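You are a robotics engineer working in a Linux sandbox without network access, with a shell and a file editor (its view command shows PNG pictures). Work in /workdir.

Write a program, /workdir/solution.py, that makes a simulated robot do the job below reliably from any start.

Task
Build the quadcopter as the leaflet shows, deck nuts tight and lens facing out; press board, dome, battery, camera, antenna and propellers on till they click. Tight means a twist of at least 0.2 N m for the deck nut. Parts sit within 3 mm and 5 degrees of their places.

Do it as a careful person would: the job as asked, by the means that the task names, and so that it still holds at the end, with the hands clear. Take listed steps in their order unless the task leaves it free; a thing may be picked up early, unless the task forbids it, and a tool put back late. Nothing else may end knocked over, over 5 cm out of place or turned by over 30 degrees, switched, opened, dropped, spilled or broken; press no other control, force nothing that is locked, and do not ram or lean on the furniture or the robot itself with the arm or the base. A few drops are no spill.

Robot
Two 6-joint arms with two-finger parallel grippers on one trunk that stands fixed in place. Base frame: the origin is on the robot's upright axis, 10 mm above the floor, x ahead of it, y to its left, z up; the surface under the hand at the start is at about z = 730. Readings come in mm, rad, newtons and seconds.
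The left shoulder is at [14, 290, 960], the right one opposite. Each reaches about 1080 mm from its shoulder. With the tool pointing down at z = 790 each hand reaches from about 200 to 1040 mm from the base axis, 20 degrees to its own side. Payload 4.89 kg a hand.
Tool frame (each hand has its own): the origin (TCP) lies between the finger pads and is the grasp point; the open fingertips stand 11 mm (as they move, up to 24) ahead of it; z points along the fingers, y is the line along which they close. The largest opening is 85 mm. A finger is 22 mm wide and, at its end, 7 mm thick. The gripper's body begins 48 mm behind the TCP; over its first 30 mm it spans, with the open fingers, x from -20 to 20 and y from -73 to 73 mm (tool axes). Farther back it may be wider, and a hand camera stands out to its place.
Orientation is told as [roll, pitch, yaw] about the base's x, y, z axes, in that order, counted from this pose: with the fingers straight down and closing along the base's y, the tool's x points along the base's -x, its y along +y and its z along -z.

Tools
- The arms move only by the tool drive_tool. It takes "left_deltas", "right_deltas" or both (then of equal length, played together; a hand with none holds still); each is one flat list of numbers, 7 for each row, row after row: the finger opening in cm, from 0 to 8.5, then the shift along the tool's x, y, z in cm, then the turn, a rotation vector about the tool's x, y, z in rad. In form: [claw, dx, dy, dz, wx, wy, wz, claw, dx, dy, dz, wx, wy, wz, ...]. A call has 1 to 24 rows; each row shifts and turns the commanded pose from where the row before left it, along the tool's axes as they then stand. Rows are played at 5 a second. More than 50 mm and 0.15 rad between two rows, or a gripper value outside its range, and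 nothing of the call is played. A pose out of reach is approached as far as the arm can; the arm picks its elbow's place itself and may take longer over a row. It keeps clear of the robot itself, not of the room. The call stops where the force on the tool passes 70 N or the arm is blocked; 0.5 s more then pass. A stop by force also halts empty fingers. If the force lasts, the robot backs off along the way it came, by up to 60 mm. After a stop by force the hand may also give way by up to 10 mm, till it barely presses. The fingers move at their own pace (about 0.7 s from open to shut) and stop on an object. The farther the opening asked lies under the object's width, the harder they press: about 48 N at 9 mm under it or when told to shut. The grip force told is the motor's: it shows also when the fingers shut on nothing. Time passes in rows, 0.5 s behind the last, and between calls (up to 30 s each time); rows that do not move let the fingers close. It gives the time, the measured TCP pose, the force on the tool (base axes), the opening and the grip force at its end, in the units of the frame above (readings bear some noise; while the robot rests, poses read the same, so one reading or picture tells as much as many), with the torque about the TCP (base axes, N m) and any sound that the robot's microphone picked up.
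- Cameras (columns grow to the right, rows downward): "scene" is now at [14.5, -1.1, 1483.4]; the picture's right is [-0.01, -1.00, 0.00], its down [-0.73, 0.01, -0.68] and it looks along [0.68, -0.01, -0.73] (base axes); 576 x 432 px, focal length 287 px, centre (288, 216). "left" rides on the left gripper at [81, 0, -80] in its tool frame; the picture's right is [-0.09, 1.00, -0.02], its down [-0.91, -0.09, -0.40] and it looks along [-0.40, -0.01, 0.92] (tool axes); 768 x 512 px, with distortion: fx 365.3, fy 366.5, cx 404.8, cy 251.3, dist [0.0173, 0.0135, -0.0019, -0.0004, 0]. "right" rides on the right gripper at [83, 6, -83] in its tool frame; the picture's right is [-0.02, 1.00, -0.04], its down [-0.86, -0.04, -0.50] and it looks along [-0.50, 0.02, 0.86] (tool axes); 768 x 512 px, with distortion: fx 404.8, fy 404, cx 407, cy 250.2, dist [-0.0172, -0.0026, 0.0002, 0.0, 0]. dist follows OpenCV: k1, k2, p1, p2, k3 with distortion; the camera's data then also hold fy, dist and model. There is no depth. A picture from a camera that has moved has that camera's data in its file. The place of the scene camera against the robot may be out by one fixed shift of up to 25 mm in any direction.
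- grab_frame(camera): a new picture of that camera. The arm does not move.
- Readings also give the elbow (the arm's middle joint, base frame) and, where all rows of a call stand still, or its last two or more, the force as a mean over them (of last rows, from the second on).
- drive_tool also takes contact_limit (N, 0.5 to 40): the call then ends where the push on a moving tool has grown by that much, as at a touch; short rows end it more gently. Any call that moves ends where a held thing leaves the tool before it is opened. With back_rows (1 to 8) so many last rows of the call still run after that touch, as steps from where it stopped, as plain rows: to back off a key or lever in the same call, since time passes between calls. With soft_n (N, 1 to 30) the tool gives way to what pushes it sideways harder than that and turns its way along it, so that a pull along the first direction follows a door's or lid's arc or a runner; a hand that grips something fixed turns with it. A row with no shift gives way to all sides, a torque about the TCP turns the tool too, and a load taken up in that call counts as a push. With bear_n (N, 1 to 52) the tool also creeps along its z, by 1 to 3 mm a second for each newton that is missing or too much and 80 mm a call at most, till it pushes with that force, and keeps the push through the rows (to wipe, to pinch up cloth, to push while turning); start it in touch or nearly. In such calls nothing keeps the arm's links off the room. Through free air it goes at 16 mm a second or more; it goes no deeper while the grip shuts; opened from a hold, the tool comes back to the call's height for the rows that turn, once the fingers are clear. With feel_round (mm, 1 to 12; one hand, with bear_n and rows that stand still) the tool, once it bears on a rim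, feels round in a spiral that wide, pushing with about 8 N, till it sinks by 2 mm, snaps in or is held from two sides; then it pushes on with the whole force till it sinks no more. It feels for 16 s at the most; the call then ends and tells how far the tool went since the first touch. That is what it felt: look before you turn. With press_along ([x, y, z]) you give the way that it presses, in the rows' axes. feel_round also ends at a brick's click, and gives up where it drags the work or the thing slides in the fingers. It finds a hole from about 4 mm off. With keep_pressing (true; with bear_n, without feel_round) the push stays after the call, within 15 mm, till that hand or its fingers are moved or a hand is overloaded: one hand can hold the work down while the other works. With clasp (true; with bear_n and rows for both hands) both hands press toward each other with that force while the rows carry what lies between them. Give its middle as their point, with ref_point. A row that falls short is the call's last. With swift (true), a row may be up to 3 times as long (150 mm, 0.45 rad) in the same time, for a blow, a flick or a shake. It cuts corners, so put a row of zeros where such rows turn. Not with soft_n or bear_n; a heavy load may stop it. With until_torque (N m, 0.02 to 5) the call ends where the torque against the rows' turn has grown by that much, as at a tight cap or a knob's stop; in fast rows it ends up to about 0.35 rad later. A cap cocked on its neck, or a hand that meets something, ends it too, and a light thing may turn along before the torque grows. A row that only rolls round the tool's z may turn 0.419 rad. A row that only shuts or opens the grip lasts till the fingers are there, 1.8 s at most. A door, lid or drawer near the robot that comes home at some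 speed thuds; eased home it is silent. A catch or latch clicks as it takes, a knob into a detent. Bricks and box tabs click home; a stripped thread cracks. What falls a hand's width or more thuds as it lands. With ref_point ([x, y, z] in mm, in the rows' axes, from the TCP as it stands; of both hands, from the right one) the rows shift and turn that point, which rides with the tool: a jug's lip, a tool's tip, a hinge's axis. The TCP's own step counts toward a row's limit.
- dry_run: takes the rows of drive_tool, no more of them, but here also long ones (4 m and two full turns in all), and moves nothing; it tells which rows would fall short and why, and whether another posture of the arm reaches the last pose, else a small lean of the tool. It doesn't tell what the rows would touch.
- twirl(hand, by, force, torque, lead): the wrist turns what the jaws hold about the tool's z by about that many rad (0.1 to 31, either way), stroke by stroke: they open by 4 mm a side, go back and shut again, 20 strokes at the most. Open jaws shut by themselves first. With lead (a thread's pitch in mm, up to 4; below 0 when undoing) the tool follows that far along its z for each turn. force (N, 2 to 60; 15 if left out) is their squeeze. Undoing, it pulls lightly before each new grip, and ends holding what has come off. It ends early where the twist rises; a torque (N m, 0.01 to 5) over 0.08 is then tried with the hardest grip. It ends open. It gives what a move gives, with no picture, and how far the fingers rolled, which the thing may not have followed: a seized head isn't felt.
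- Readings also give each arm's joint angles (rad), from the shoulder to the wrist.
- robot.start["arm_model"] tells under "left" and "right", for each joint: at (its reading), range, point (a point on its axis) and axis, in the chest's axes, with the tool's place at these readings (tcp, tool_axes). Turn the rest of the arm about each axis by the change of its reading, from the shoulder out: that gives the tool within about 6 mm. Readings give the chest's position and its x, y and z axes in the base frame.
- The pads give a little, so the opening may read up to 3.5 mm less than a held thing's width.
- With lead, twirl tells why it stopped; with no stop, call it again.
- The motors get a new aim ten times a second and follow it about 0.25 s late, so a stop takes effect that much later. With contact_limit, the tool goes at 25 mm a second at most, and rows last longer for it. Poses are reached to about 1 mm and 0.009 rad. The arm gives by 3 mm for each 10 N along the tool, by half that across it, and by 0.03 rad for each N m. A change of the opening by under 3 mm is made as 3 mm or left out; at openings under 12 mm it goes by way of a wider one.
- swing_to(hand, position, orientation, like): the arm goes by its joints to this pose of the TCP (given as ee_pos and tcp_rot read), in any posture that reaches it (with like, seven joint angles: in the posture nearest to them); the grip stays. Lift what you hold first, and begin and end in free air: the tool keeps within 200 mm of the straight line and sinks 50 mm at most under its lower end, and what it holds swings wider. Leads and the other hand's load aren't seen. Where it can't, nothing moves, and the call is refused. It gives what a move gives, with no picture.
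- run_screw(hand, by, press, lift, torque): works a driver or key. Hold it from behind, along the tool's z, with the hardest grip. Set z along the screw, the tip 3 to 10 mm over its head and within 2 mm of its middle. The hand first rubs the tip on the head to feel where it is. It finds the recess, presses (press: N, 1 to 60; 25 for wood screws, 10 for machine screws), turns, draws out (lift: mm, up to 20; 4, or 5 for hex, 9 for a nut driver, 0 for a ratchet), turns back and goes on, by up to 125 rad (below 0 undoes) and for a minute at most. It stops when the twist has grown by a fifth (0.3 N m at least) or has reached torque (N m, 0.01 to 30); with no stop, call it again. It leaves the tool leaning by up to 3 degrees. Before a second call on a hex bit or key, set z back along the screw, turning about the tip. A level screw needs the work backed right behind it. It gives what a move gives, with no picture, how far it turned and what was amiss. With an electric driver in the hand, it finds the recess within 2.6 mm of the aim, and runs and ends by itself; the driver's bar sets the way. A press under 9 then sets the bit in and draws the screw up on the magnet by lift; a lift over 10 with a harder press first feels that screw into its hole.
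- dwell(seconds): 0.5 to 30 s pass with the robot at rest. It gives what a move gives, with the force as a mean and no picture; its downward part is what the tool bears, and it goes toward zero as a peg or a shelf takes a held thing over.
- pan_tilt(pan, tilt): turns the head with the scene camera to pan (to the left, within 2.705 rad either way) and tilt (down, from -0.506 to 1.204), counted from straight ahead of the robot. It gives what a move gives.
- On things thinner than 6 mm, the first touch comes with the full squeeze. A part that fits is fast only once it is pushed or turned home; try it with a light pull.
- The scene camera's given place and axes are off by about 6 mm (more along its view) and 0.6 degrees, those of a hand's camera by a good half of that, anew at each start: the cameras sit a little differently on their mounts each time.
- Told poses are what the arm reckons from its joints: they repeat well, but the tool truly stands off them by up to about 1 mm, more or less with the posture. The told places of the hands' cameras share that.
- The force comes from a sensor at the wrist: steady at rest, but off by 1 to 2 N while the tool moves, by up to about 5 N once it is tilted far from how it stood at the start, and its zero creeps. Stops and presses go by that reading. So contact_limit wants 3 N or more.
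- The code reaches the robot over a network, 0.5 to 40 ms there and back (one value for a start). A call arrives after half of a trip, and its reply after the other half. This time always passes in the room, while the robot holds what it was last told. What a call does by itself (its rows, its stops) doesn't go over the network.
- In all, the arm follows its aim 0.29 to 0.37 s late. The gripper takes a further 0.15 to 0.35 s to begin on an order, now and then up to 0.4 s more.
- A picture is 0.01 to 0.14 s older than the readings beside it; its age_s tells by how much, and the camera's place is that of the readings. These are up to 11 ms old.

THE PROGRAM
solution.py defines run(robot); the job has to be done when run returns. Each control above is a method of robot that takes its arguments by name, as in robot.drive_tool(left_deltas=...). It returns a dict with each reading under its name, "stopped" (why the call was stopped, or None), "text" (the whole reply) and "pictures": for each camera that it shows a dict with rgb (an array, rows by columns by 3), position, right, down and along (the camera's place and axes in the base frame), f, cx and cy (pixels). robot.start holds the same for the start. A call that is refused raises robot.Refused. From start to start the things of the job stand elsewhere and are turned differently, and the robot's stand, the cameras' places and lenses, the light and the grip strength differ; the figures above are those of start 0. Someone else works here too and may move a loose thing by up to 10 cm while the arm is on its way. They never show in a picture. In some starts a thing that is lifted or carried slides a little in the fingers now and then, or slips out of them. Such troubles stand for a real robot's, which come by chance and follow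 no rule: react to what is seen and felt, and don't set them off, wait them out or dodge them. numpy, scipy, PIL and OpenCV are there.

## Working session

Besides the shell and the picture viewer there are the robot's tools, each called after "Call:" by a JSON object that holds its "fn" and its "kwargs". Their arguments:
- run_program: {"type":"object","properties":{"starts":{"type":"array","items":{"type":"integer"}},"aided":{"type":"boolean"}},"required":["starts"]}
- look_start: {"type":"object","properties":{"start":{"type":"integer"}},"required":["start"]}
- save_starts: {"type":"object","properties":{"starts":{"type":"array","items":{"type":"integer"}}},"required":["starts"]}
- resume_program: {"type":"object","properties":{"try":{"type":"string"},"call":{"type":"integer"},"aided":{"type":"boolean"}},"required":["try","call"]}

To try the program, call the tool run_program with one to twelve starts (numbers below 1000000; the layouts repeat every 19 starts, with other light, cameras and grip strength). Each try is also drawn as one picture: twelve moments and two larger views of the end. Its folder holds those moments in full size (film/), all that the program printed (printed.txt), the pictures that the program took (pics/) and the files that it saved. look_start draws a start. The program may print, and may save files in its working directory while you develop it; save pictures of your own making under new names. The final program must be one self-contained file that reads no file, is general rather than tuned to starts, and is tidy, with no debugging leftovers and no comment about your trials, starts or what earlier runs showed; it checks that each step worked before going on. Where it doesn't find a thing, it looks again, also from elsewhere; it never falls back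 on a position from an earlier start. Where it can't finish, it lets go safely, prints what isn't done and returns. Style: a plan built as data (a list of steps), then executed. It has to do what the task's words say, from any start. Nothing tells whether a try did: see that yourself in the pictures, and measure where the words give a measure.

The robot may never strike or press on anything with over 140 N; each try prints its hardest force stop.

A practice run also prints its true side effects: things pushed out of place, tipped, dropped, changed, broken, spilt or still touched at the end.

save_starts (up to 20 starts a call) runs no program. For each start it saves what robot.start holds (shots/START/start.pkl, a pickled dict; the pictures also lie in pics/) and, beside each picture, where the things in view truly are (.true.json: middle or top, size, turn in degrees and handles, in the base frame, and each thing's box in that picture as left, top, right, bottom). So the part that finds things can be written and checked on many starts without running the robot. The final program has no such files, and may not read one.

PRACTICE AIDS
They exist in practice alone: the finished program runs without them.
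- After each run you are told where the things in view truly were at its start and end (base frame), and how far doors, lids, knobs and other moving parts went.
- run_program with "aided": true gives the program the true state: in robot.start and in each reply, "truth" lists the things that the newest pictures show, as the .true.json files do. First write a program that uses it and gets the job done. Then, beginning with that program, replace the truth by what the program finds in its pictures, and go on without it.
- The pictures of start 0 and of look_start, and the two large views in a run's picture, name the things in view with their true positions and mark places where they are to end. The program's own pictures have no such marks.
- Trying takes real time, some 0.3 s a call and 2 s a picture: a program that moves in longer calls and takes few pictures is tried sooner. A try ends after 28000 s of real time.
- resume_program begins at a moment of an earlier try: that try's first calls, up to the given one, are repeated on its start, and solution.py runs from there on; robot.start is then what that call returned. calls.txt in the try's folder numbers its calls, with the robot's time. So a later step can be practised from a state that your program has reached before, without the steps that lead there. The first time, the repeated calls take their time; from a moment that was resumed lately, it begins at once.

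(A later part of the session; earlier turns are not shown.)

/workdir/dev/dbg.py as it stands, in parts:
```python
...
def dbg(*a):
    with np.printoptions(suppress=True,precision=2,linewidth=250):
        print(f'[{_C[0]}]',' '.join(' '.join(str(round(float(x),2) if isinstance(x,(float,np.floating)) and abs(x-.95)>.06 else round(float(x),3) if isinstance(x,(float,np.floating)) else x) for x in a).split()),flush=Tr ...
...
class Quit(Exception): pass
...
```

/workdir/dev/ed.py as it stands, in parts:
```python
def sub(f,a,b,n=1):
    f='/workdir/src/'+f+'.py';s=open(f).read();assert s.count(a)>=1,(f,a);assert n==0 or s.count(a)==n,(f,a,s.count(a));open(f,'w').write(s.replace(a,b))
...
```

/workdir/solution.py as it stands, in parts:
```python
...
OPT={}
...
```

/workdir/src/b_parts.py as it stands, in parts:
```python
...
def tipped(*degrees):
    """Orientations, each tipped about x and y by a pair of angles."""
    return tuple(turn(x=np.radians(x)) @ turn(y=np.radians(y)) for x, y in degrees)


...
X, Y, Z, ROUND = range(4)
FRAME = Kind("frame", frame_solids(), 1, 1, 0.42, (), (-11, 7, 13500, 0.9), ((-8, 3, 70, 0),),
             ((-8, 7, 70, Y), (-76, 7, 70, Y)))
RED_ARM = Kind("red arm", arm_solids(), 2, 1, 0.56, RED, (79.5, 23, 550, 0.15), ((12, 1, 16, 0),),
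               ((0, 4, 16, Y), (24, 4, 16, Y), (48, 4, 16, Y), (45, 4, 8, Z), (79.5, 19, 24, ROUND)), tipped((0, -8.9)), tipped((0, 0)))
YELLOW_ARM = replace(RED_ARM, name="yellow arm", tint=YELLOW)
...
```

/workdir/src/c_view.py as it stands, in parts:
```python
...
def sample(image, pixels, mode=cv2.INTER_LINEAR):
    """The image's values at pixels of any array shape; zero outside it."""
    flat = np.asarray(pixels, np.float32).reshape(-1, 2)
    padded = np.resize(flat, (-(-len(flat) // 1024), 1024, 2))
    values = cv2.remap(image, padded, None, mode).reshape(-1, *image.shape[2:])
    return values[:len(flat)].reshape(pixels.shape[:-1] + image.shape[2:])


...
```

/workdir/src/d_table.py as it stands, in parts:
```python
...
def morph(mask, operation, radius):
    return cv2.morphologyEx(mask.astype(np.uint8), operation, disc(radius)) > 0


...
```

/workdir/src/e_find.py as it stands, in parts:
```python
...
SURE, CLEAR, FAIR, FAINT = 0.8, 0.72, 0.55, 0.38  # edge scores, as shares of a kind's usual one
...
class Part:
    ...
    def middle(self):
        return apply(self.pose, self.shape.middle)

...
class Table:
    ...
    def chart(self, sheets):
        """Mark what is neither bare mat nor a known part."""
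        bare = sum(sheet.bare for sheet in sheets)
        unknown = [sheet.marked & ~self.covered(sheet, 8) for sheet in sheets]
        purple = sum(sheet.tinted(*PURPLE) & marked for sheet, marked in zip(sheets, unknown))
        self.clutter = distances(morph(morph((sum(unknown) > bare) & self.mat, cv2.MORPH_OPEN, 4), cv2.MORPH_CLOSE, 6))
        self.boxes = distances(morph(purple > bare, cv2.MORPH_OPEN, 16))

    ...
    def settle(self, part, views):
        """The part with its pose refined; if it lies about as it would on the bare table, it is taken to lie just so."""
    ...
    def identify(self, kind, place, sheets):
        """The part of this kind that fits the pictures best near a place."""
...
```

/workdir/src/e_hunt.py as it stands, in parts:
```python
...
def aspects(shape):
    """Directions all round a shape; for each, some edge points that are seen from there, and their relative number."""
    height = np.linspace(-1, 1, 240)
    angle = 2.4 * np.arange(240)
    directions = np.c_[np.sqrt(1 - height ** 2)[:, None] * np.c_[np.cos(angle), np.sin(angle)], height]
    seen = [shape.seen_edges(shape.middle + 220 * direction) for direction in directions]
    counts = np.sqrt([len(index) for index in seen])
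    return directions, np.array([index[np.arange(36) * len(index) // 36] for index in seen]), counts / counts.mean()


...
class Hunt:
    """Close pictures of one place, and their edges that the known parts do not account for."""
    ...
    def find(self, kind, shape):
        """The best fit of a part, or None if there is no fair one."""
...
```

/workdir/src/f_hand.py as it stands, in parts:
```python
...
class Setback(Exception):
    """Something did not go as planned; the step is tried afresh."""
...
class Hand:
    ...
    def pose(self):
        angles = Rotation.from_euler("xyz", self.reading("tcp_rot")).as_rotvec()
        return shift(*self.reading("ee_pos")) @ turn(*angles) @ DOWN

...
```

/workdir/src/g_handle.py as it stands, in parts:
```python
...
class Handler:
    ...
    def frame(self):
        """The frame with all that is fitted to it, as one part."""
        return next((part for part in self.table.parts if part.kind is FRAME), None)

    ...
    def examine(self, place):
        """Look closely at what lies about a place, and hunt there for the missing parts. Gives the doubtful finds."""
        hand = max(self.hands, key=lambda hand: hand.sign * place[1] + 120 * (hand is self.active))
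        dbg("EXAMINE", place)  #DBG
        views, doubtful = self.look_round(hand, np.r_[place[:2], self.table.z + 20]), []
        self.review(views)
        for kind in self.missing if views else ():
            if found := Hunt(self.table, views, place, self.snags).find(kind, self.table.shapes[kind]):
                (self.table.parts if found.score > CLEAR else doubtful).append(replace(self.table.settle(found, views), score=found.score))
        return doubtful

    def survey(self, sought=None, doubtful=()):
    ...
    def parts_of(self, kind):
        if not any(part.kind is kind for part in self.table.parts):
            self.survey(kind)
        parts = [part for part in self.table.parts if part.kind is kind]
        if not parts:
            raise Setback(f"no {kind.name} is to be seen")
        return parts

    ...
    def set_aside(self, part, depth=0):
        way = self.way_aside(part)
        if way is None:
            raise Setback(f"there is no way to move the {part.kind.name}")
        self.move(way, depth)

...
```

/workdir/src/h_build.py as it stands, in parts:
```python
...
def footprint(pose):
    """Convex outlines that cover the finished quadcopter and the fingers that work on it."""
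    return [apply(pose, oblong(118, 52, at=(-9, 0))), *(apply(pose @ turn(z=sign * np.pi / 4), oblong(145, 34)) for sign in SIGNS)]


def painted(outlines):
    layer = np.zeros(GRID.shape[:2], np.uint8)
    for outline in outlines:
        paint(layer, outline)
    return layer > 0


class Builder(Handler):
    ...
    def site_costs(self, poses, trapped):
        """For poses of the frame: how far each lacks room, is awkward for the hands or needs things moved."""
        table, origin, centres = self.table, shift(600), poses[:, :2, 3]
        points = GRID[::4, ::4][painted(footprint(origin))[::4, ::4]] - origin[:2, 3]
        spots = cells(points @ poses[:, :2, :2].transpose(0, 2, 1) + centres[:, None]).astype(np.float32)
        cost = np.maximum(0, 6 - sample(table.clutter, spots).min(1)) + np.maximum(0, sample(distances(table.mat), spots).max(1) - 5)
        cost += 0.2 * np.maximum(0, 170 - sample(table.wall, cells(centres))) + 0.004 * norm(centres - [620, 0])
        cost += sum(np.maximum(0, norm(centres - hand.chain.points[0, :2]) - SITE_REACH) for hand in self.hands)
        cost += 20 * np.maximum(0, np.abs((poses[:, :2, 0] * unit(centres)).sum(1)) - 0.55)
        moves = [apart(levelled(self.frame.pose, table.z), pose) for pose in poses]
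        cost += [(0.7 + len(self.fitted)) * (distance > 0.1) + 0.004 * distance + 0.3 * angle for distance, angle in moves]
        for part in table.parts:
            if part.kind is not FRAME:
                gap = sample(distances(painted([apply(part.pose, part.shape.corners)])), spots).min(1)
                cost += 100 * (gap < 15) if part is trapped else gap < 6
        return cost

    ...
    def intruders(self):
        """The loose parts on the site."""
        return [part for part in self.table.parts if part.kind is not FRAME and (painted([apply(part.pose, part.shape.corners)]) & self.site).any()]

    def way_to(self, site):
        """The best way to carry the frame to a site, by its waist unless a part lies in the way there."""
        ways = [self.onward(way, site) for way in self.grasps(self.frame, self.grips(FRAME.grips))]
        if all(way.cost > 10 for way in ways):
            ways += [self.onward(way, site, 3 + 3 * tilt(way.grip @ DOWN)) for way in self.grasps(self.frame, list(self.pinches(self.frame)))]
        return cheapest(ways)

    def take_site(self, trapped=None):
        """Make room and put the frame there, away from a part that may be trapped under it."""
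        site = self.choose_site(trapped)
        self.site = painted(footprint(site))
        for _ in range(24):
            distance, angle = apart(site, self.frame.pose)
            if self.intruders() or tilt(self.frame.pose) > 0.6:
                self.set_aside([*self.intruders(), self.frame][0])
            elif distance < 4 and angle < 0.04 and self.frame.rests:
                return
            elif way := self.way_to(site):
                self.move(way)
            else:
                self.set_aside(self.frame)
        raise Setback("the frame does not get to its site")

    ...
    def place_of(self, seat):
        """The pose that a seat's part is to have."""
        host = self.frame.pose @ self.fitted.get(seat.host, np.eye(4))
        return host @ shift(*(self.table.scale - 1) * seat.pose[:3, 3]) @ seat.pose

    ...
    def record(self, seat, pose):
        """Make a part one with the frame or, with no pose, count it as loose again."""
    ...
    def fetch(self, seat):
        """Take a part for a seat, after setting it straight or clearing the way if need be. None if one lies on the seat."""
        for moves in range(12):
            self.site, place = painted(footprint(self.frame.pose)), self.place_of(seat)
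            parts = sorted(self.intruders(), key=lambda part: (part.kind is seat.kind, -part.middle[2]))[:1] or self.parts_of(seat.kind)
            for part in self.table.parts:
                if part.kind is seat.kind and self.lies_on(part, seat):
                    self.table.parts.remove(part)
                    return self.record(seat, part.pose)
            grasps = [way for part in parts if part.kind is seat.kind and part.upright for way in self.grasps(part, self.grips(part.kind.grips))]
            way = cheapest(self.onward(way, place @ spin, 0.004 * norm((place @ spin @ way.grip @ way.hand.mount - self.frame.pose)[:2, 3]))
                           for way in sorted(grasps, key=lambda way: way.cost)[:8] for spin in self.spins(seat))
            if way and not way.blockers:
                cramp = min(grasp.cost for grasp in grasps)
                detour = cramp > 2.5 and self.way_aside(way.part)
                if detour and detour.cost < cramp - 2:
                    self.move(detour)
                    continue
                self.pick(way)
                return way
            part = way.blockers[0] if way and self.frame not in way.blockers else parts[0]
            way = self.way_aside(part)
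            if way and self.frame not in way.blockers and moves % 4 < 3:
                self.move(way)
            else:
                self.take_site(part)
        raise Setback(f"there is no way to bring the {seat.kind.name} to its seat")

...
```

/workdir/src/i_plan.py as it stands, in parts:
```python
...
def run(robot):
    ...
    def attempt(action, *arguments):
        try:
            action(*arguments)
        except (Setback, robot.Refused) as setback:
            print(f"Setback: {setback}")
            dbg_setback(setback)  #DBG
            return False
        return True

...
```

```bash
cd /workdir && cat src/f_hand.py; cat dev/c2.py; cat dev/build.py | head -60
```

```text
# ----------------------------------------------------------------------------
# The hands
# ----------------------------------------------------------------------------

DOWN = np.diag([-1.0, 1.0, -1.0, 1.0])
WIDE = 85.0
GIVE = np.array([0.17, 0.17, 0.38])  # mm per newton, along the tool's axes


class Setback(Exception):
    """Something did not go as planned; the step is tried afresh."""


def fingertip(opening):
    """How far the fingertips stand ahead of the TCP."""
    return float(np.interp(opening, [0, 20, 30, 40, 50, 60, 70, 85], [23.6, 23.6, 23.1, 22.1, 20.7, 18.7, 16.1, 10.8]))


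@cache
def gripper(opening):
    tip, half = fingertip(opening), opening / 2
    solids = [lathe([(40, -280), (40, -90)], sides=12), np.vstack([oblong(16, 42, -90), oblong(16, 42, -70), oblong(16, 22, -48)])]
    for sign in SIGNS:
        solids.append(block(11, 3.3, tip - 38, tip, (0, sign * (half + 3.3))))
        solids.append(block(9, 3.2, tip - 42, tip - 6.5, (0, sign * (half + 9.8))))
        link = [(half, tip - 38), (half + 13, tip - 39), (half + 29, tip - 44), (half + 31, tip - 55),
                (62 + 0.2 * half, -62 - 0.6 * half), (8, -70)]
        solids.append(np.array([(x, sign * y, z) for x in (-18, 18) for y, z in link]))
    return Shape(solids, pitch=4)


class Chain:
    """An arm's kinematics."""

    def __init__(self, model, chest, parking):
        self.used = np.flatnonzero(norm(np.array(model["axis"])) > 0.5)
        self.at, self.limits = np.array(model["at"])[self.used], np.array(model["range"])[self.used]
        self.points = apply(chest, np.array(model["point"])[self.used])
        self.axes = unit(np.array(model["axis"])[self.used] @ chest[:3, :3].T)
        self.tool = chest @ shift(*model["tcp"]) @ turn(*rotvec(np.array(model["tool_axes"]).T))
        self.twin = parking[None, :3, 3] * [1, -1, 1]  # points on the other arm, which is parked as this one's mirror image
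        self.twin = np.vstack([self.twin, self.forward(self.solve(parking))[1] * [1, -1, 1]])

    def forward(self, joints):
        motion, points, axes = np.eye(4), [], []
        for point, axis, angle in zip(self.points, self.axes, joints - self.at):
            points.append(apply(motion, point))
            axes.append(motion[:3, :3] @ axis)
            step = turn(*axis * angle)
            step[:3, 3] = point - step[:3, :3] @ point
            motion = motion @ step
        return motion @ self.tool, np.array(points), np.array(axes)

    def solve(self, pose):
        """Joint angles for a tool pose in the posture that the arm works in, or None if that is out of easy reach."""
        joints = self.at.copy()
        for _ in range(30):
            tool, points, axes = self.forward(joints)
            error = np.r_[(pose[:3, 3] - tool[:3, 3]) / 400, np.cross(tool[:3, 2], pose[:3, 2])]
            if norm(error) < 1e-3:
                break
            rates = np.c_[np.cross(axes, tool[:3, 3] - points) / 400, axes].T
            step = rates.T @ np.linalg.solve(rates @ rates.T + 1e-3 * np.eye(6), error)
            joints += step * min(1.0, 0.5 / np.abs(step).max())
        else:
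            return None
        joints[-1] = wrap(joints[-1] + heading(inverse(tool) @ pose) * np.sign(axes[-1] @ tool[:3, 2]))
        inside = ((joints > self.limits[:, 0] + 0.1) & (joints < self.limits[:, 1] - 0.1)).all()
        clear = norm(points[3:, None] - self.twin).min() > 200
        return joints if inside and clear and np.sin(joints[2]) > 0.3 and np.sin(joints[4]) > 0.4 else None


class Hand:
    """One arm with its gripper and camera."""

    def __init__(self, robot, side, sign):
        self.robot, self.side, self.sign, self.reply = robot, side, sign, robot.start
        self.parking = shift(330, sign * 560, 1020) @ DOWN
        self.home = np.array([600, sign * 300, 1000])  # here the arm moves most freely
        self.chain = Chain(robot.start["arm_model"][side], shift(*robot.start["chest position"]), self.parking)
        self.aim = self.pose
        self.opening = WIDE
        self.correction = np.eye(4)
        self.mounts = [inverse(self.pose) @ View(robot.start["pictures"][side]).told]
        self.heard = ""
        self.held = None  # a part, with its pose in the tool's axes
        self.held_width = 0.0
        self.lost = None  # a part that the fingers have missed or dropped, with its last known pose
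        self.steadying = False  # it holds the frame down for the other hand

    def reading(self, name):
        return np.array(self.reply[f"{self.side}_{name}"], float)

    @property
    def pose(self):
        angles = Rotation.from_euler("xyz", self.reading("tcp_rot")).as_rotvec()
        return shift(*self.reading("ee_pos")) @ turn(*angles) @ DOWN

    @property
    def width(self):
        return float(self.reading("grip_width"))

    @property
    def wrist(self):
        """The last joint's angle, counted about the tool's z."""
        return self.reading("joint angles")[-1] * np.sign(self.chain.axes[-1] @ self.chain.tool[:3, 2])

    @property
    def force(self):
        return self.reading("ft_force")

    @property
    def twist(self):
        return self.reading("torque")[2]

    @property
    def mount(self):
        """The camera's told pose in the tool's axes."""
        mean = np.mean(self.mounts[:12], axis=0)
        return shift(*mean[:3, 3]) @ turn(*rotvec(mean))

    def outline(self, opening):
        """Points on the gripper and its camera, in the tool's axes."""
        return np.vstack([gripper(round(opening)).points, apply(self.mount, block(22, 22, -35, 3))])

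    def take(self, reply):
        self.reply = reply
        self.heard += f" {reply.get('heard', '')}"
        dbg_reply(self, reply)  #DBG
        return reply["stopped"]

    def drive(self, poses, opening=None, rest=0, **options):
        """Play tool poses, one for each row, and some rows of rest. Gives the reason if the move was stopped."""
        if opening is not None:
            self.opening = float(np.clip(opening, 0, WIDE))
        poses = list(poses) or [self.aim]
        poses += poses[-1:] * rest
        stopped = None
        for chunk in np.array_split(poses, -(-len(poses) // 24)):
            rows = []
            for pose in chunk:
                step = inverse(self.aim) @ pose
                rows += [self.opening / 10, *step[:3, 3] / 10, *rotvec(step)]
                self.aim = pose
            stopped = self.take(self.robot.drive_tool(**{f"{self.side}_deltas": [float(x) for x in rows]}, **options))
            if stopped:
                break
        if stopped or "bear_n" in options or "soft_n" in options:
            self.resync()
        elif norm(self.force) < 2.5:
            miss = inverse(self.aim) @ self.pose
            self.aim = self.aim @ nudge(np.r_[miss[:3, 3] * (norm(miss[:3, 3]) > 1.1), rotvec(miss) * (norm(rotvec(miss)) > 0.01)])
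        if self.held and (self.width < 0.5 * self.held_width or "left the tool" in (stopped or "")):
            self.lost = self.part_with()
            raise Setback(f"the {self.lost.kind.name} has slipped out of the fingers")
        return stopped

    def part_with(self):
        """Count the hand as empty. Gives the part that it held, with its pose in the room."""
        part, self.held = self.held, None
        return replace(part, pose=self.pose @ part.pose, rests=True)

    def resync(self):
        """Take the commanded pose from the readings, allowing for how far the arm gives."""
        push = -self.pose[:3, :3].T @ self.force
        self.aim = self.pose @ shift(*GIVE * push * (norm(push) > 4))

    def line(self, pose, speed=200.0, **options):
        """Move straight to a tool pose, at a speed in mm a second."""
        start = self.aim
        spin = rotvec(inverse(start) @ pose)
        way = pose[:3, 3] - start[:3, 3]
        rows = int(max(1, np.ceil(max(norm(way) * 5 / speed, norm(spin) / 0.14))))
        return self.drive([shift(*way * t) @ start @ turn(*spin * t) for t in np.arange(1, rows + 1) / rows], **options)

    def feel(self, pose, speed=25.0):
        """Move straight to a tool pose but stop at a touch. Gives how far short that has left the tool."""
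        for _ in range(2):
            if self.line(pose, speed, rest=1, contact_limit=4):
                return apart(self.pose, pose)[0]
            if apart(self.aim, pose)[0] < 1:
                break
        return 0.0

    def back_off(self, distance):
        return self.line(self.aim @ shift(z=-distance), 60)

    def rise(self, height, speed=60.0):
        return self.line(shift(z=height) @ self.aim, speed)

    def roll(self, wrist, rate=0.4, **options):
        """Turn about the tool's z, by so many rad a row, till the wrist stands as told."""
        angle = wrist - self.wrist
        return self.drive([self.aim @ turn(z=t) for t in np.linspace(0, angle, 2 + int(abs(angle) / rate))[1:]], **options)

    def bearing(self, force):
        """Options for bearing down. The push leans toward the shoulder, since the arm gives outward under it."""
        inward = unit((self.chain.points[0] - self.aim[:3, 3]) * [1, 1, 0])
        return {"bear_n": force, "press_along": [float(x) for x in unit(0.13 * inward - UP) @ self.aim[:3, :3]]}

    def bear(self, force, rows=4, **options):
        self.drive([], rest=rows, **self.bearing(force), **options)

    def ease(self):
        """End a push."""
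        if norm(self.force) > 15:
            self.bear(2)
        self.line(self.pose, rest=1)

    def grip(self, opening):
        self.drive([], opening, rest=3)

    def clamp(self, width, enough=0):
        """Shut the fingers; if some force is enough, only step by step till they have it. Gives how far they are off a width."""
        for opening in (width - 4, width - 7.5, 0) if enough and width else (0,):
            self.grip(opening)
            if self.reading("grasp_force") > enough:
                break
        return abs(self.width + (2.8 if enough else 1.3) - width)

    def route(self, pose, height, bow):
        """Tool poses that go up to a height, across with the joints' own turn and a bow toward the robot, and to a pose."""
        goal = self.chain.solve(pose)
        if goal is None:
            raise Setback("a pose is out of reach")
        now = self.reading("joint angles")[self.chain.used]
        first, last = (shift(z=max(0.0, height - end[2, 3])) @ end for end in (self.aim, pose))
        misses = [rotvec(inverse(self.chain.forward(joints)[0]) @ end) for joints, end in ((now, first), (goal, last))]
        fine = [shift(z=z) @ self.aim for z in np.arange(0, first[2, 3] - self.aim[2, 3], 3.0)]
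        for angle in np.linspace(0, np.pi, int(3 + max(apart(first, last)[0] / 3 + bow, np.abs(goal - now).sum() / 0.015))):
            t = (1 - np.cos(angle)) / 2
            between = self.chain.forward(now + t * (goal - now))[0] @ turn(*(1 - t) * misses[0] + t * misses[1])
            between[:3, 3] = (1 - t) * first[:3, 3] + t * last[:3, 3] - [bow * np.sin(angle), 0, 0]
            fine.append(between)
        fine += [shift(z=z) @ pose for z in np.arange(0, last[2, 3] - pose[2, 3], 3.0)[::-1]]
        rows = [self.aim]
        for here, ahead in zip(fine, fine[1:]):
            distance, angle = apart(rows[-1], ahead)
            if distance > 45 or angle > 0.145 or abs(ahead[2, 3] - rows[-1][2, 3]) > 25:
                rows.append(here)
        return rows[1:] + [pose]

    def look(self):
        view = View(self.robot.grab_frame(camera=self.side)["pictures"][self.side], self.correction)
        self.mounts.append(inverse(self.pose) @ view.told)
        view.tool = view.told @ inverse(self.mount)
        view.blockers = [(gripper(round(self.width)), view.tool, 1.0)]
        dbg_view(self, view)  #DBG
        return view
exec(open('/workdir/dev/load.py').read())
b=full('045_start105',168);tb=b.table
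p=[p for p in tb.parts if tilt(p.pose)>2][0];print(P6(inverse(b.frame.pose)@p.pose).round(1),p.pose[2,:3].round(2))
P=list(b.pinches(p));print(len(P))
for w in sorted(b.grasps(p,P),key=lambda w:w.cost)[:10]: print(w.hand.side,round(w.cost,2),apply(w.grip,[0,0,20]).round(0),round(w.width),round(np.degrees(tilt(p.pose@w.grip@DOWN))),[x.kind.name for x in w.blockers])
w=b.way_aside(p);print(w and (w.cost,np.degrees(tilt(w.goal)),w.blockers and [x.kind.name for x in w.blockers]))
"""build.py [final] [state=path] [exp=file] [until=N] [setbacks=N] [skip=..] [first=N]"""
import sys,glob,base64
a=dict(x.split('=',1) if '=' in x else (x,1) for x in sys.argv[1:])
s=''.join(open(f).read() for f in sorted(glob.glob('/workdir/src/*.py')))
if 'final' in a: s=''.join(l for l in s.splitlines(True) if '#DBG' not in l)
else:
    st=a.pop('state',None);ex=a.pop('exp',None)
    s+=f"\nOPT={ {k:eval(v) for k,v in a.items()} }\nRESUME={base64.b64encode(open(st,'rb').read()) if st else None!r}\n"+open('/workdir/dev/dbg.py').read()+(open(ex).read() if ex else '')
compile(s,'solution.py','exec');open('/workdir/solution.py','w').write(s);print(len(s.splitlines()),'lines')
```

```bash
cd /workdir && cp -r src bak_src_7 && cat dev/ed.py && cat > /tmp/e1.py <<'EOF'
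exec(open('/workdir/dev/ed.py').read())
sub('e_find','morph(purple > bare, cv2.MORPH_OPEN, 16)','morph(purple > bare, cv2.MORPH_OPEN, 22)')
sub('b_parts','''((0, 4, 16, Y), (24, 4, 16, Y), (48, 4, 16, Y), (45, 4, 8, Z), (79.5, 19, 24, ROUND)), tipped((0, -8.9)), tipped((0, 0)))''',
'''(*((x, 4, 16, Y) for x in (-6, 14, 34, 52)), (45, 4, 8, Z), (79.5, 19, 24, ROUND), (79.5, 4, 28, Y), (79.5, -7, 12.7, ROUND)),
               tipped((0, -8.9)), tipped((0, 0)))''')
EOF
python /tmp/e1.py && grep -n "def morph" -A6 src/d_table.py && time python dev/c2.py
```

```text
def sub(f,a,b,n=1):
    f='/workdir/src/'+f+'.py';s=open(f).read();assert s.count(a)>=1,(f,a);assert n==0 or s.count(a)==n,(f,a,s.count(a));open(f,'w').write(s.replace(a,b))
def cut(f,a,z,b):
    f='/workdir/src/'+f+'.py';s=open(f).read();i=s.index(a);j=s.index(z,i) if z else len(s);open(f,'w').write(s[:i]+b+s[j:])
15:def morph(mask, operation, radius):
16-    return cv2.morphologyEx(mask.astype(np.uint8), operation, disc(radius)) > 0
17-
18-
19-def distances(mask):
20-    """How far each cell lies outside the mask; negative inside it."""
21-    outside, inside = (cv2.distanceTransform(part.astype(np.uint8), cv2.DIST_L2, 5) for part in (~mask, mask))
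[  2.8  18.9  28.8 -67.9 144.9 -41.9] [-0.02 -0.54 -0.84]
326
right 0.0 [ 77.  -1. -12.] 12 63 []
right 0.0 [ 79.   3. -12.] 12 63 []
right 0.0 [ 76.   3. -10.] 12 16 []
right 0.0 [ 76.   1. -11.] 12 46 []
right 0.0 [ 76.   2. -11.] 12 25 []
right 0.0 [ 76.   0. -12.] 12 67 []
right 0.0 [ 77.   1. -12.] 12 41 []
right 0.0 [ 77.  -0. -12.] 12 50 []
right 0.0 [ 77.  -0. -12.] 12 52 []
right 0.0 [79. -3. -7.] 12 25 []
(np.float64(5.526485172724229), np.float64(50.415069025125085), [])
real	1m15.668s
user	1m13.355s
sys	0m0.277s
```

```bash
cd /workdir && cat > /tmp/e2.py <<'EOF'
exec(open('/workdir/dev/ed.py').read())
sub('e_hunt','''    return directions, np.array([index[np.arange(36) * len(index) // 36] for index in seen]), counts / counts.mean()''',
'''    return directions, np.array([np.r_[index, 0][np.arange(36) * len(index) // 36] for index in seen]), counts / counts.mean()''')
sub('g_handle','''            if found := Hunt(self.table, views, place, self.snags).find(kind, self.table.shapes[kind]):
                (self.table.parts if found.score > CLEAR else doubtful).append(replace(self.table.settle(found, views), score=found.score))
        return doubtful
''','''            hunt = Hunt(self.table, views, place, self.snags)
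            found = hunt.find(kind, self.table.shapes[kind])
            if (not found or found.score < CLEAR) and (upright := self.table.identify(kind, place[:2], hunt.sheets)).score > SURE:
                found = upright
            if found:
                found = replace(self.table.settle(found, views), score=found.score)
                (self.table.parts if found.score > CLEAR else doubtful).append(found)
        return doubtful
''')
sub('h_build','''            if part.kind is not FRAME:
                gap = sample(''','''            if part.kind is not FRAME or part is trapped:
                gap = sample(''')
sub('h_build','''    def take_site(self, trapped=None):
        """Make room and put the frame there, away from a part that may be trapped under it."""
''','''    def take_off(self, seat):
        """Set a part aside that only lies on its seat."""
        self.table.parts.append(Part(seat.kind, self.table.shapes[seat.kind], self.frame.pose @ self.fitted[seat], False))
        self.record(seat, None)
        self.set_aside(self.table.parts[-1])

    def take_site(self, trapped=None):
        """Make room and put the frame there, away from a part that may be trapped under it.
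        Arms that are not yet screwed down would fall off on the way, so they come off first."""
''')
sub('h_build','''                return
            elif way := self.way_to(site):''','''                return
            elif self.fitted and not self.fast:
                self.take_off(max(self.fitted, key=lambda seat: seat.pose[2, 3]))
            elif way := self.way_to(site):''')
sub('h_build','''        for moves in range(12):
            self.site, place = painted(footprint(self.frame.pose)), self.place_of(seat)
            parts = sorted(self.intruders(), key=lambda part: (part.kind is seat.kind, -part.middle[2]))[:1] or self.parts_of(seat.kind)
''','''        before = set(self.fitted)
        for moves in range(12):
            if not self.frame.rests:
                self.take_site(self.frame)
            self.site = painted(footprint(self.frame.pose))
            parts = sorted(self.intruders(), key=lambda part: (part.kind is seat.kind, -part.middle[2]))[:1] or self.parts_of(seat.kind)
            if before - set(self.fitted):
                raise Setback("a part that was fitted has come off again")
            place = self.place_of(seat)
''')
sub('h_build','''            if way and self.frame not in way.blockers and moves % 4 < 3:''',
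'''            if way and moves % 4 < 3 and (self.frame not in way.blockers or not part.rests and len(self.snags) < 3):''')
sub('i_plan','''        except (Setback, robot.Refused) as setback:
            print(f"Setback: {setback}")''','''        except Exception as setback:  # whatever has gone wrong, the hands are still to be got clear
            print(f"Setback: {setback}")''')
EOF
python /tmp/e2.py && cat dev/dbg.py && cat dev/exp6.py
```

```text
import pickle as _pk, time as _tm, zlib as _zl, base64 as _b64, traceback as _tb
_C=[0];CANDS=[];_SB=[0]
_LOG=open('log.txt','w')
def dbg(*a):
    with np.printoptions(suppress=True,precision=2,linewidth=250):
        print(f'[{_C[0]}]',' '.join(' '.join(str(round(float(x),2) if isinstance(x,(float,np.floating)) and abs(x-.95)>.06 else round(float(x),3) if isinstance(x,(float,np.floating)) else x) for x in a).split()),flush=True,file=_LOG)
def dbg_reply(h,r):
    _C[0]+=1
    ex={k:v for k,v in r.items() if k in ('heard','fingers rolled','strokes') or (k not in h.robot.start and 'allow' not in k and 'mean force' not in k and k!='truth' and not k.startswith('stopped in'))}
    dbg('.',h.side[0],r['clock'],h.reading('ee_pos'),'F',h.force,'Tz',h.reading('torque')[2],'w',h.width,r[h.side+'_grasp_force'],(r['stopped'] or '').split(': ',1)[-1][:90],ex or '')
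def dbg_view(h,v):
    _C[0]+=1;v.n=_C[0]
    _pk.dump(dict(png=cv2.imencode('.png',v.rgb.astype(np.uint8))[1],told=v.told,pose=v.pose,focal=v.focal,centre=v.centre,lens=v.lens,tool=v.tool,width=h.width,side=h.side,state=_light()),open(f'v{_C[0]:04d}.pkl','wb'))
def P6(T): return np.r_[T[:3,3],np.degrees(rotvec(T))]
def dbg_table(b):
    tb=b.table
    im=np.zeros(GRID.shape[:2]+(3,),np.uint8);im[tb.mat]=90;im[b.site]=140;im[tb.wall<0]=(0,0,120);im[tb.clutter<0]=(0,160,255);im[tb.boxes<0]=(255,0,160)
    for p in tb.parts:
        for s in p.shape.solids: paint(im,apply(p.pose,s),(0,255,0))
    cv2.imwrite(f'map{_C[0]:04d}.png',im)
    dbg('STOCK',len(tb.parts)-1,'of',len(b.loose),[(p.kind.name,round(p.score,2),p.rests) for p in tb.parts if p.score<SURE or not p.rests])
_B=[None,None]
def _part(p): return p and (p.kind.name,p.pose,p.rests,p.score)
def _light():
    b,plan=_B[:2]
    if b is None: return None
    return dict(z=b.table.z,scale=b.table.scale,parts=[_part(p) for p in b.table.parts],fitted=[(_sid(s,plan),p) for s,p in b.fitted.items()],fast=[_sid(s,plan) for s in b.fast],held=[_part(h.held) for h in b.hands],rigid=b.rigid)
def _seats(plan): return list(dict.fromkeys(st.seat for st in plan if st.seat))
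def _sid(s,plan): return _seats(plan).index(s)
def _full(b,tag):
    tb=b.table
    d=dict(_light(),tag=tag,done=[i for i,s in enumerate(_B[1]) if s in _B[2]],setout=_B[1][1] in _B[2],active=b.hands.index(b.active),slipped=[_part(h.lost) for h in b.hands],snags=b.snags,call=_C[0],start={k:v for k,v in b.hands[0].robot.start.items() if k not in('truth',)},maps=[np.packbits(m) for m in (tb.mat,tb.wall<0,tb.clutter<0,tb.boxes<0,b.site)],
      hands=[{k:({a:c for a,c in v.items() if a not in('pictures','truth')} if k=='reply' else v) for k,v in vars(h).items() if k not in('robot','chain','held','parking','lost')} for h in b.hands])
    d['start']['pictures']={k:dict(v,rgb=np.zeros((2,2,3),np.uint8)) for k,v in d['start']['pictures'].items()}
    open(f'state{_C[0]:04d}.z','wb').write(_zl.compress(_pk.dumps(d)))
def restore(b,plan,d):
    K={k.name:k for k in (FRAME,*LOOSE)};tb=b.table=Table(d['z'],d['scale']);S=_seats(plan)
    mk=lambda p:p and Part(K[p[0]],tb.shapes[K[p[0]]],*p[1:])
    tb.parts=[mk(p) for p in d['parts']]
    H=[mk(p) for p in d['held']];tb.parts+=[p for p in H if p]
    for i,p in d['fitted']: b.record(S[i],b.frame.pose@p)
    tb.parts=[p for p in tb.parts if p not in H]
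    b.fast={S[i] for i in d['fast']};b.rigid=d.get('rigid',False)
    for h,p in zip(b.hands,H): h.held=p
    if 'maps' in d:
        m=[np.unpackbits(x)[:tb.mat.size].reshape(tb.mat.shape)>0 for x in d['maps']]
        tb.mat,b.site=m[0],m[4];tb.wall,tb.clutter,tb.boxes=map(distances,m[1:4])
        for h,v in zip(b.hands,d['hands']): vars(h).update(v)
        b.active=b.hands[d.get('active',0)];b.snags=d.get('snags',[])
        for h,p in zip(b.hands,d.get('slipped',())): h.lost=mk(p)
def dbg_mark(b,tag,*a): _full(b,tag);dbg('MARK',tag)
class Quit(Exception): pass
def dbg_setback(e):
    _SB[0]+=1;dbg('SETBACK',e)
    if _SB[0]>=OPT.get('setbacks',99): _full(_B[0],'trouble');raise Quit
def dbg_begin(b,plan,done):
    _B[:]=b,list(plan),done
    if RESUME:
        restore(b,plan,RESUME);_C[0]=RESUME['call'];OPT.setdefault('in_order',RESUME['tag']!='trouble')
        done|={plan[i] for i in RESUME['done']} if 'done' in RESUME else {s for i,s in enumerate(plan) if i==0 or i==1 and RESUME.get('setout',True) or i in (9,12) and b.rigid or s.seat in (b.fitted if i<7 else b.fast)}
        if 'experiment' in globals(): experiment(b,plan)
    plan[:]=[s for i,s in enumerate(plan) if i not in OPT.get('skip',())]
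def dbg_step(b,step,ok):
    i=_B[1].index(step)
    _full(b,i if ok else 'trouble');dbg('=====',i,step.text if ok else 'recover','cpu',_tm.process_time())
    if i>=OPT.get('until',99): raise Quit
    if _C[0]>OPT.get('calls',2600): raise Quit
_run=run
def run(robot):
    global RESUME
    if RESUME:
        RESUME=_pk.loads(_zl.decompress(_b64.b64decode(RESUME)));real=robot
        class R:
            start=RESUME['start']
            def __getattr__(s,k): return getattr(real,k)
        robot=R()
    try: _run(robot)
    except Quit: pass
    except Exception: dbg('CRASH',_tb.format_exc());raise
    dbg('END')
_travel=Handler.travel;_dropped=set();_rng=[None];_step=[0]
_dbg_step=dbg_step
def dbg_step(b,step,ok): _step[0]=_B[1].index(step);_dbg_step(b,step,ok)
def _travel2(self,hand,pose,opening=None):
    if _rng[0] is None: _rng[0]=np.random.default_rng(int(abs(hand.robot.start['pictures']['left']['cx'])*1000)+OPT.get('seed',0))
    rng=_rng[0]
    if hand.held and _step[0] not in _dropped and hand.held.kind is not FRAME:
        _dropped.add(_step[0])
        if rng.random()<OPT.get('p',1):
            for other in self.hands:
                if other is not hand and apart(other.pose, other.parking)[0] > 20: _travel(self,other,other.parking)
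            self.active=hand
            height = max(self.over(hand, tool)[2, 3] for tool in [hand.aim, *hand.route(pose, 0, 0)])
            route=hand.route(pose,height,0);k=int(rng.integers(0,max(1,len(route)-1)))
            if k: hand.drive(route[:k])
            part=hand.part_with();dbg('DROP',part.kind.name,k,len(route))
            hand.drive(route[k:k+5],hand.held_width+10)
            hand.lost=replace(part,pose=shift(*(hand.pose[:3,3]-part.middle))@part.pose);_SB[0]-=1
            raise Setback('test drop')
    return _travel(self,hand,pose,opening)
Handler.travel=_travel2
```

```bash
cd /workdir && python - <<'EOF'
s=open('dev/dbg.py').read()
s=s.replace("class Quit(Exception)","class Quit(BaseException)")
s=s.replace("    _SB[0]+=1;dbg('SETBACK',e)\n","    _SB[0]+=1;dbg('SETBACK',e)\n    if not isinstance(e,Setback): dbg('CRASH',_tb.format_exc())\n")
open('dev/dbg.py','w').write(s)
EOF
ls runs/045_start105/state01[5-9]* ; python dev/build.py state=runs/045_start105/state0168.z until=7
```

```text
runs/045_start105/state0153.z
runs/045_start105/state0168.z
2418 lines
```

Call:
{"fn": "resume_program", "kwargs": {"try": "045_start105", "call": 168}}

```text
start 105: the program ran to its end; ended at 580 s after 125 calls; force stops 0; side effects: none; picture: runs/046_start105/film.png
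truly, at the start (base frame, mm): quadcopter frame middle [570.0, -69.0, 759.0], turned 129.0 degrees; red motor arm middle [568.0, 316.0, 760.0], turned -15.0 degrees; yellow motor arm middle [785.0, 101.0, 760.0], turned 33.0 degrees; red motor arm middle [430.0, 46.0, 760.0], turned 59.0 degrees; yellow motor arm middle [417.0, -77.0, 760.0], turned 39.0 degrees; deck plate middle [668.0, 189.0, 750.0], turned 173.0 degrees; deck nut middle [854.0, 169.0, 750.0], turned -103.0 degrees; flight board middle [526.0, -255.0, 749.0], turned -68.0 degrees; clear dome middle [656.0, -339.0, 760.0], turned -18.0 degrees; flight battery middle [641.0, -221.0, 753.0], turned 69.0 degrees; flight camera middle [573.0, -297.0, 754.0], turned 128.0 degrees; stub antenna middle [373.0, -378.0, 750.0], turned 3.0 degrees; red propeller middle [436.0, -299.0, 751.0], turned 99.0 degrees; yellow propeller middle [509.0, -174.0, 751.0], turned 127.0 degrees; red propeller middle [443.0, -480.0, 751.0], turned -170.0 degrees; yellow propeller middle [622.0, -403.0, 751.0], turned -42.0 degrees
truly, at the end (base frame, mm): quadcopter frame middle [515.0, -88.0, 759.0], turned 157.0 degrees; red motor arm middle [583.0, -53.0, 766.0], turned 22.0 degrees; yellow motor arm middle [495.0, -14.0, 766.0], turned 110.0 degrees; red motor arm middle [455.0, -102.0, 766.0], turned -161.0 degrees; yellow motor arm middle [545.0, -141.0, 766.0], turned -68.0 degrees; deck plate middle [519.0, -79.0, 772.0], turned 157.0 degrees; deck nut middle [854.0, 169.0, 750.0], turned -103.0 degrees; deck nut middle [533.0, 57.0, 750.0], turned -98.0 degrees; flight board middle [526.0, -255.0, 749.0], turned -68.0 degrees; clear dome middle [656.0, -339.0, 760.0], turned -18.0 degrees; flight battery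 middle [641.0, -221.0, 753.0], turned 69.0 degrees; flight camera middle [573.0, -297.0, 754.0], turned 128.0 degrees; stub antenna middle [373.0, -378.0, 750.0], turned 3.0 degrees; red propeller middle [436.0, -299.0, 751.0], turned 99.0 degrees; yellow propeller middle [700.0, -138.0, 751.0], turned 180.0 degrees; red propeller middle [443.0, -480.0, 751.0], turned -170.0 degrees
Setback: the yellow arm has slipped out of the fingers
Setback: the fingers met something on their way to the yellow arm
```

```bash
cd /workdir && dev/ev 046_start105 168 300 'pick|put|SETBACK|HUNT|CRASH' | cut -c1-200; ls runs/046_start105/state*; ls runs/045_start95/state06* runs/045_start95/state07*; python dev/build.py state=runs/045_start95/state0690.z until=14
```

```text
[168] pick yellow arm right 5.53 [ 523 -80 771 -129 75 -21] grip [ 94 -10 -15 119 -33 100]
[176] SETBACK the yellow arm has slipped out of the fingers
[190] REFIND 0.921 [ 3.21 23 0 0 0 -2.62]
[190] HUNT yellow arm [ 527 -104 763] [(7.41, 1.15, 131
[190] pick yellow arm right 4.43 [ 504 -73 771 -112 72 -28] grip [ 86 -18 -14 54 85 -48]
[196] SETBACK the fingers met something on their way to the yellow arm
[210] HUNT yellow arm [ 527 -104 763] [(np.float64(7.08), np.float64(1.1), 131
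[210] pick yellow arm right 4.74 [ 504 -73 771 -113 72 -28 ] grip [ 94 -12 -11 105 -32 108]
[220] put [ 742 13 752 -48 4.25 -127] 38 49
[234] HUNT yellow arm [740 1.82 759] [(np.float64(8.62), np.float64(1.22), 9
[234] pick yellow arm right 0.58 [ 757 34 745 -9.15 -5.51 -117] grip [11 0 24 0 0 0 ]
[254] pick red arm right 0.36 [531 325 745 -1.14 -8.85 -14] grip [11 0 24 0 0 0 ]
[273] pick deck plate right 0.32 [667 189 742 0 0 83] grip [ 0 0 20 0 0 0 ]
runs/046_start105/state0168.z
runs/046_start105/state0176.z
runs/046_start105/state0190.z
runs/046_start105/state0196.z
runs/046_start105/state0210.z
runs/046_start105/state0254.z
runs/046_start105/state0273.z
runs/046_start105/state0293.z
runs/045_start95/state0630.z
runs/045_start95/state0679.z
runs/045_start95/state0690.z
runs/045_start95/state0778.z
2418 lines
```

Call:
{"fn": "resume_program", "kwargs": {"try": "045_start95", "call": 690}}

```text
start 95: the program ran to its end; ended at 1355 s after 70 calls; force stops 0; side effects: none; picture: runs/047_start95/film.png
truly, at the start (base frame, mm): quadcopter frame middle [844.0, -77.0, 746.0], turned 83.0 degrees; red motor arm middle [693.0, 378.0, 747.0], turned 64.0 degrees; yellow motor arm middle [677.0, 30.0, 747.0], turned -20.0 degrees; red motor arm middle [770.0, 56.0, 747.0], turned -91.0 degrees; yellow motor arm middle [547.0, 12.0, 747.0], turned 92.0 degrees; deck plate middle [676.0, -112.0, 738.0], turned -135.0 degrees; deck nut middle [885.0, 273.0, 737.0], turned -125.0 degrees; deck nut middle [650.0, 262.0, 737.0], turned 72.0 degrees; flight board middle [847.0, 103.0, 736.0], turned -124.0 degrees; clear dome middle [572.0, -195.0, 747.0], turned -22.0 degrees; flight battery middle [741.0, -334.0, 741.0], turned 108.0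 degrees; flight camera middle [778.0, -211.0, 741.0], turned -100.0 degrees; stub antenna middle [632.0, -422.0, 737.0], turned 111.0 degrees; red propeller middle [513.0, -283.0, 738.0], turned -89.0 degrees; yellow propeller middle [680.0, -250.0, 738.0], turned -25.0 degrees; red propeller middle [837.0, -304.0, 738.0], turned -93.0 degrees
truly, at the end (base frame, mm): quadcopter frame middle [643.0, 1.0, 746.0], turned 21.0 degrees; red motor arm middle [674.0, 53.0, 753.0], turned 67.0 degrees; yellow motor arm middle [584.0, 18.0, 753.0], turned 156.0 degrees; red motor arm middle [619.0, -72.0, 753.0], turned -113.0 degrees; yellow motor arm middle [709.0, -37.0, 753.0], turned -24.0 degrees; deck plate middle [647.0, -9.0, 759.0], turned 21.0 degrees; deck nut middle [633.0, 26.0, 763.0], turned 86.0 degrees; deck nut middle [660.0, -45.0, 763.0], turned -9.0 degrees; flight board middle [647.0, -9.0, 766.0], turned 21.0 degrees; clear dome middle [572.0, -195.0, 747.0], turned -22.0 degrees; flight battery middle [741.0, -334.0, 741.0], turned 108.0 degrees; stub antenna middle [632.0, -422.0, 737.0], turned 111.0 degrees; red propeller middle [513.0, -283.0, 738.0], turned -89.0 degrees; yellow propeller middle [680.0, -250.0, 738.0], turned -25.0 degrees; red propeller middle [837.0, -304.0, 738.0], turned -93.0 degrees; yellow propeller middle [743.0, -405.0, 738.0], turned -16.0 degrees
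```

```bash
cd /workdir && cat > dev/exp7.py <<'EOF'
def experiment(b,plan):
    try: b.take_site(b.frame)
    except Setback as e: dbg('SETBACK exp',e);print('exp setback',e);OPT['in_order']=False
EOF
python dev/build.py state=runs/046_start105/state0293.z exp=dev/exp7.py until=7
```

```text
2421 lines
```

Call:
{"fn": "resume_program", "kwargs": {"try": "046_start105", "call": 293}}

```text
start 105: the program ran to its end; ended at 587 s after 2 calls; force stops 0; side effects: none; picture: runs/048_start105/film.png
truly, at the start (base frame, mm): quadcopter frame middle [570.0, -69.0, 759.0], turned 129.0 degrees; red motor arm middle [568.0, 316.0, 760.0], turned -15.0 degrees; yellow motor arm middle [785.0, 101.0, 760.0], turned 33.0 degrees; red motor arm middle [430.0, 46.0, 760.0], turned 59.0 degrees; yellow motor arm middle [417.0, -77.0, 760.0], turned 39.0 degrees; deck plate middle [668.0, 189.0, 750.0], turned 173.0 degrees; deck nut middle [854.0, 169.0, 750.0], turned -103.0 degrees; flight board middle [526.0, -255.0, 749.0], turned -68.0 degrees; clear dome middle [656.0, -339.0, 760.0], turned -18.0 degrees; flight battery middle [641.0, -221.0, 753.0], turned 69.0 degrees; flight camera middle [573.0, -297.0, 754.0], turned 128.0 degrees; stub antenna middle [373.0, -378.0, 750.0], turned 3.0 degrees; red propeller middle [436.0, -299.0, 751.0], turned 99.0 degrees; yellow propeller middle [509.0, -174.0, 751.0], turned 127.0 degrees; red propeller middle [443.0, -480.0, 751.0], turned -170.0 degrees; yellow propeller middle [622.0, -403.0, 751.0], turned -42.0 degrees
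truly, at the end (base frame, mm): quadcopter frame middle [515.0, -88.0, 759.0], turned 157.0 degrees; red motor arm middle [558.0, 312.0, 760.0], turned -16.0 degrees; yellow motor arm middle [495.0, -15.0, 766.0], turned 110.0 degrees; deck plate middle [668.0, 189.0, 750.0], turned 173.0 degrees; deck nut middle [533.0, 57.0, 750.0], turned -98.0 degrees; clear dome middle [656.0, -339.0, 760.0], turned -18.0 degrees; flight battery middle [641.0, -221.0, 753.0], turned 69.0 degrees; flight camera middle [573.0, -297.0, 754.0], turned 128.0 degrees; stub antenna middle [373.0, -378.0, 750.0], turned 3.0 degrees; red propeller middle [436.0, -299.0, 751.0], turned 99.0 degrees; red propeller middle [443.0, -480.0, 751.0], turned -170.0 degrees; yellow propeller middle [622.0, -403.0, 751.0], turned -42.0 degrees; arm rest bar middle [523.0, 185.0, 750.0], turned -68.0 degrees; printed board case middle [715.0, 396.0, 751.0], turned -7.0 degrees; deck trestle middle [657.0, 73.0, 749.0], turned -123.0 degrees
exp setback the right hand did not get where it was sent (it fell short)
```

```bash
cd /workdir && grep -h "===== 7 " runs/045_start{104,106,107,111,112,96}/log.txt; grep -c SETBACK runs/045_start{104,106,107,111,112,96}/log.txt
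```

```text
[244] ===== 7 run a deck nut down cpu 78.29
[239] ===== 7 run a deck nut down cpu 72.59
[264] ===== 7 run a deck nut down cpu 86.83
[204] ===== 7 run a deck nut down cpu 69.37
[245] ===== 7 run a deck nut down cpu 111.45
[260] ===== 7 run a deck nut down cpu 78.12
runs/045_start104/log.txt:0
runs/045_start106/log.txt:1
runs/045_start107/log.txt:1
runs/045_start111/log.txt:0
runs/045_start112/log.txt:1
runs/045_start96/log.txt:0
```

```bash
cd /workdir && python dev/build.py state=runs/045_start111/state0204.z exp=dev/exp7.py until=7
```

```text
2421 lines
```

Call:
{"fn": "resume_program", "kwargs": {"try": "045_start111", "call": 204}}

```text
start 111: the program ran to its end; ended at 773 s after 274 calls; force stops 0; side effects: none; picture: runs/049_start111/film.png
truly, at the start (base frame, mm): quadcopter frame middle [480.0, -20.0, 747.0], turned 163.0 degrees; red motor arm middle [610.0, -85.0, 748.0], turned 2.0 degrees; yellow motor arm middle [561.0, 339.0, 748.0], turned -9.0 degrees; red motor arm middle [479.0, 147.0, 748.0], turned 96.0 degrees; yellow motor arm middle [726.0, 190.0, 748.0], turned -17.0 degrees; deck plate middle [739.0, -251.0, 739.0], turned 38.0 degrees; deck nut middle [476.0, -395.0, 739.0], turned -23.0 degrees; deck nut middle [770.0, 276.0, 739.0], turned 161.0 degrees; flight board middle [610.0, 249.0, 737.0], turned 178.0 degrees; clear dome middle [407.0, -252.0, 748.0], turned 125.0 degrees; flight battery middle [553.0, -440.0, 742.0], turned 5.0 degrees; flight camera middle [501.0, -442.0, 742.0], turned -173.0 degrees; stub antenna middle [674.0, -447.0, 739.0], turned 84.0 degrees; red propeller middle [611.0, -270.0, 740.0], turned 135.0 degrees; yellow propeller middle [525.0, -189.0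, 740.0], turned -36.0 degrees; red propeller middle [625.0, -445.0, 740.0], turned -116.0 degrees
truly, at the end (base frame, mm): quadcopter frame middle [615.0, -79.0, 747.0], turned 88.0 degrees; red motor arm middle [669.0, -126.0, 754.0], turned -47.0 degrees; yellow motor arm middle [578.0, -124.0, 754.0], turned -136.0 degrees; red motor arm middle [580.0, -33.0, 754.0], turned 134.0 degrees; yellow motor arm middle [672.0, -36.0, 754.0], turned 42.0 degrees; deck plate middle [625.0, -80.0, 760.0], turned 88.0 degrees; deck nut middle [476.0, -395.0, 739.0], turned -23.0 degrees; clear dome middle [407.0, -252.0, 748.0], turned 125.0 degrees; flight battery middle [553.0, -440.0, 742.0], turned 5.0 degrees; flight camera middle [501.0, -442.0, 742.0], turned -173.0 degrees; red propeller middle [611.0, -270.0, 740.0], turned 135.0 degrees; yellow propeller middle [412.0, -346.0, 740.0], turned -135.0 degrees; red propeller middle [625.0, -445.0, 740.0], turned -116.0 degrees; yellow propeller middle [415.0, -449.0, 740.0], turned 152.0 degrees; deck trestle middle [699.0, 69.0, 739.0], turned -88.0 degrees; arm rest bar middle [576.0, 174.0, 739.0], turned -63.0 degrees
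exp setback something is in the way of the frame
```

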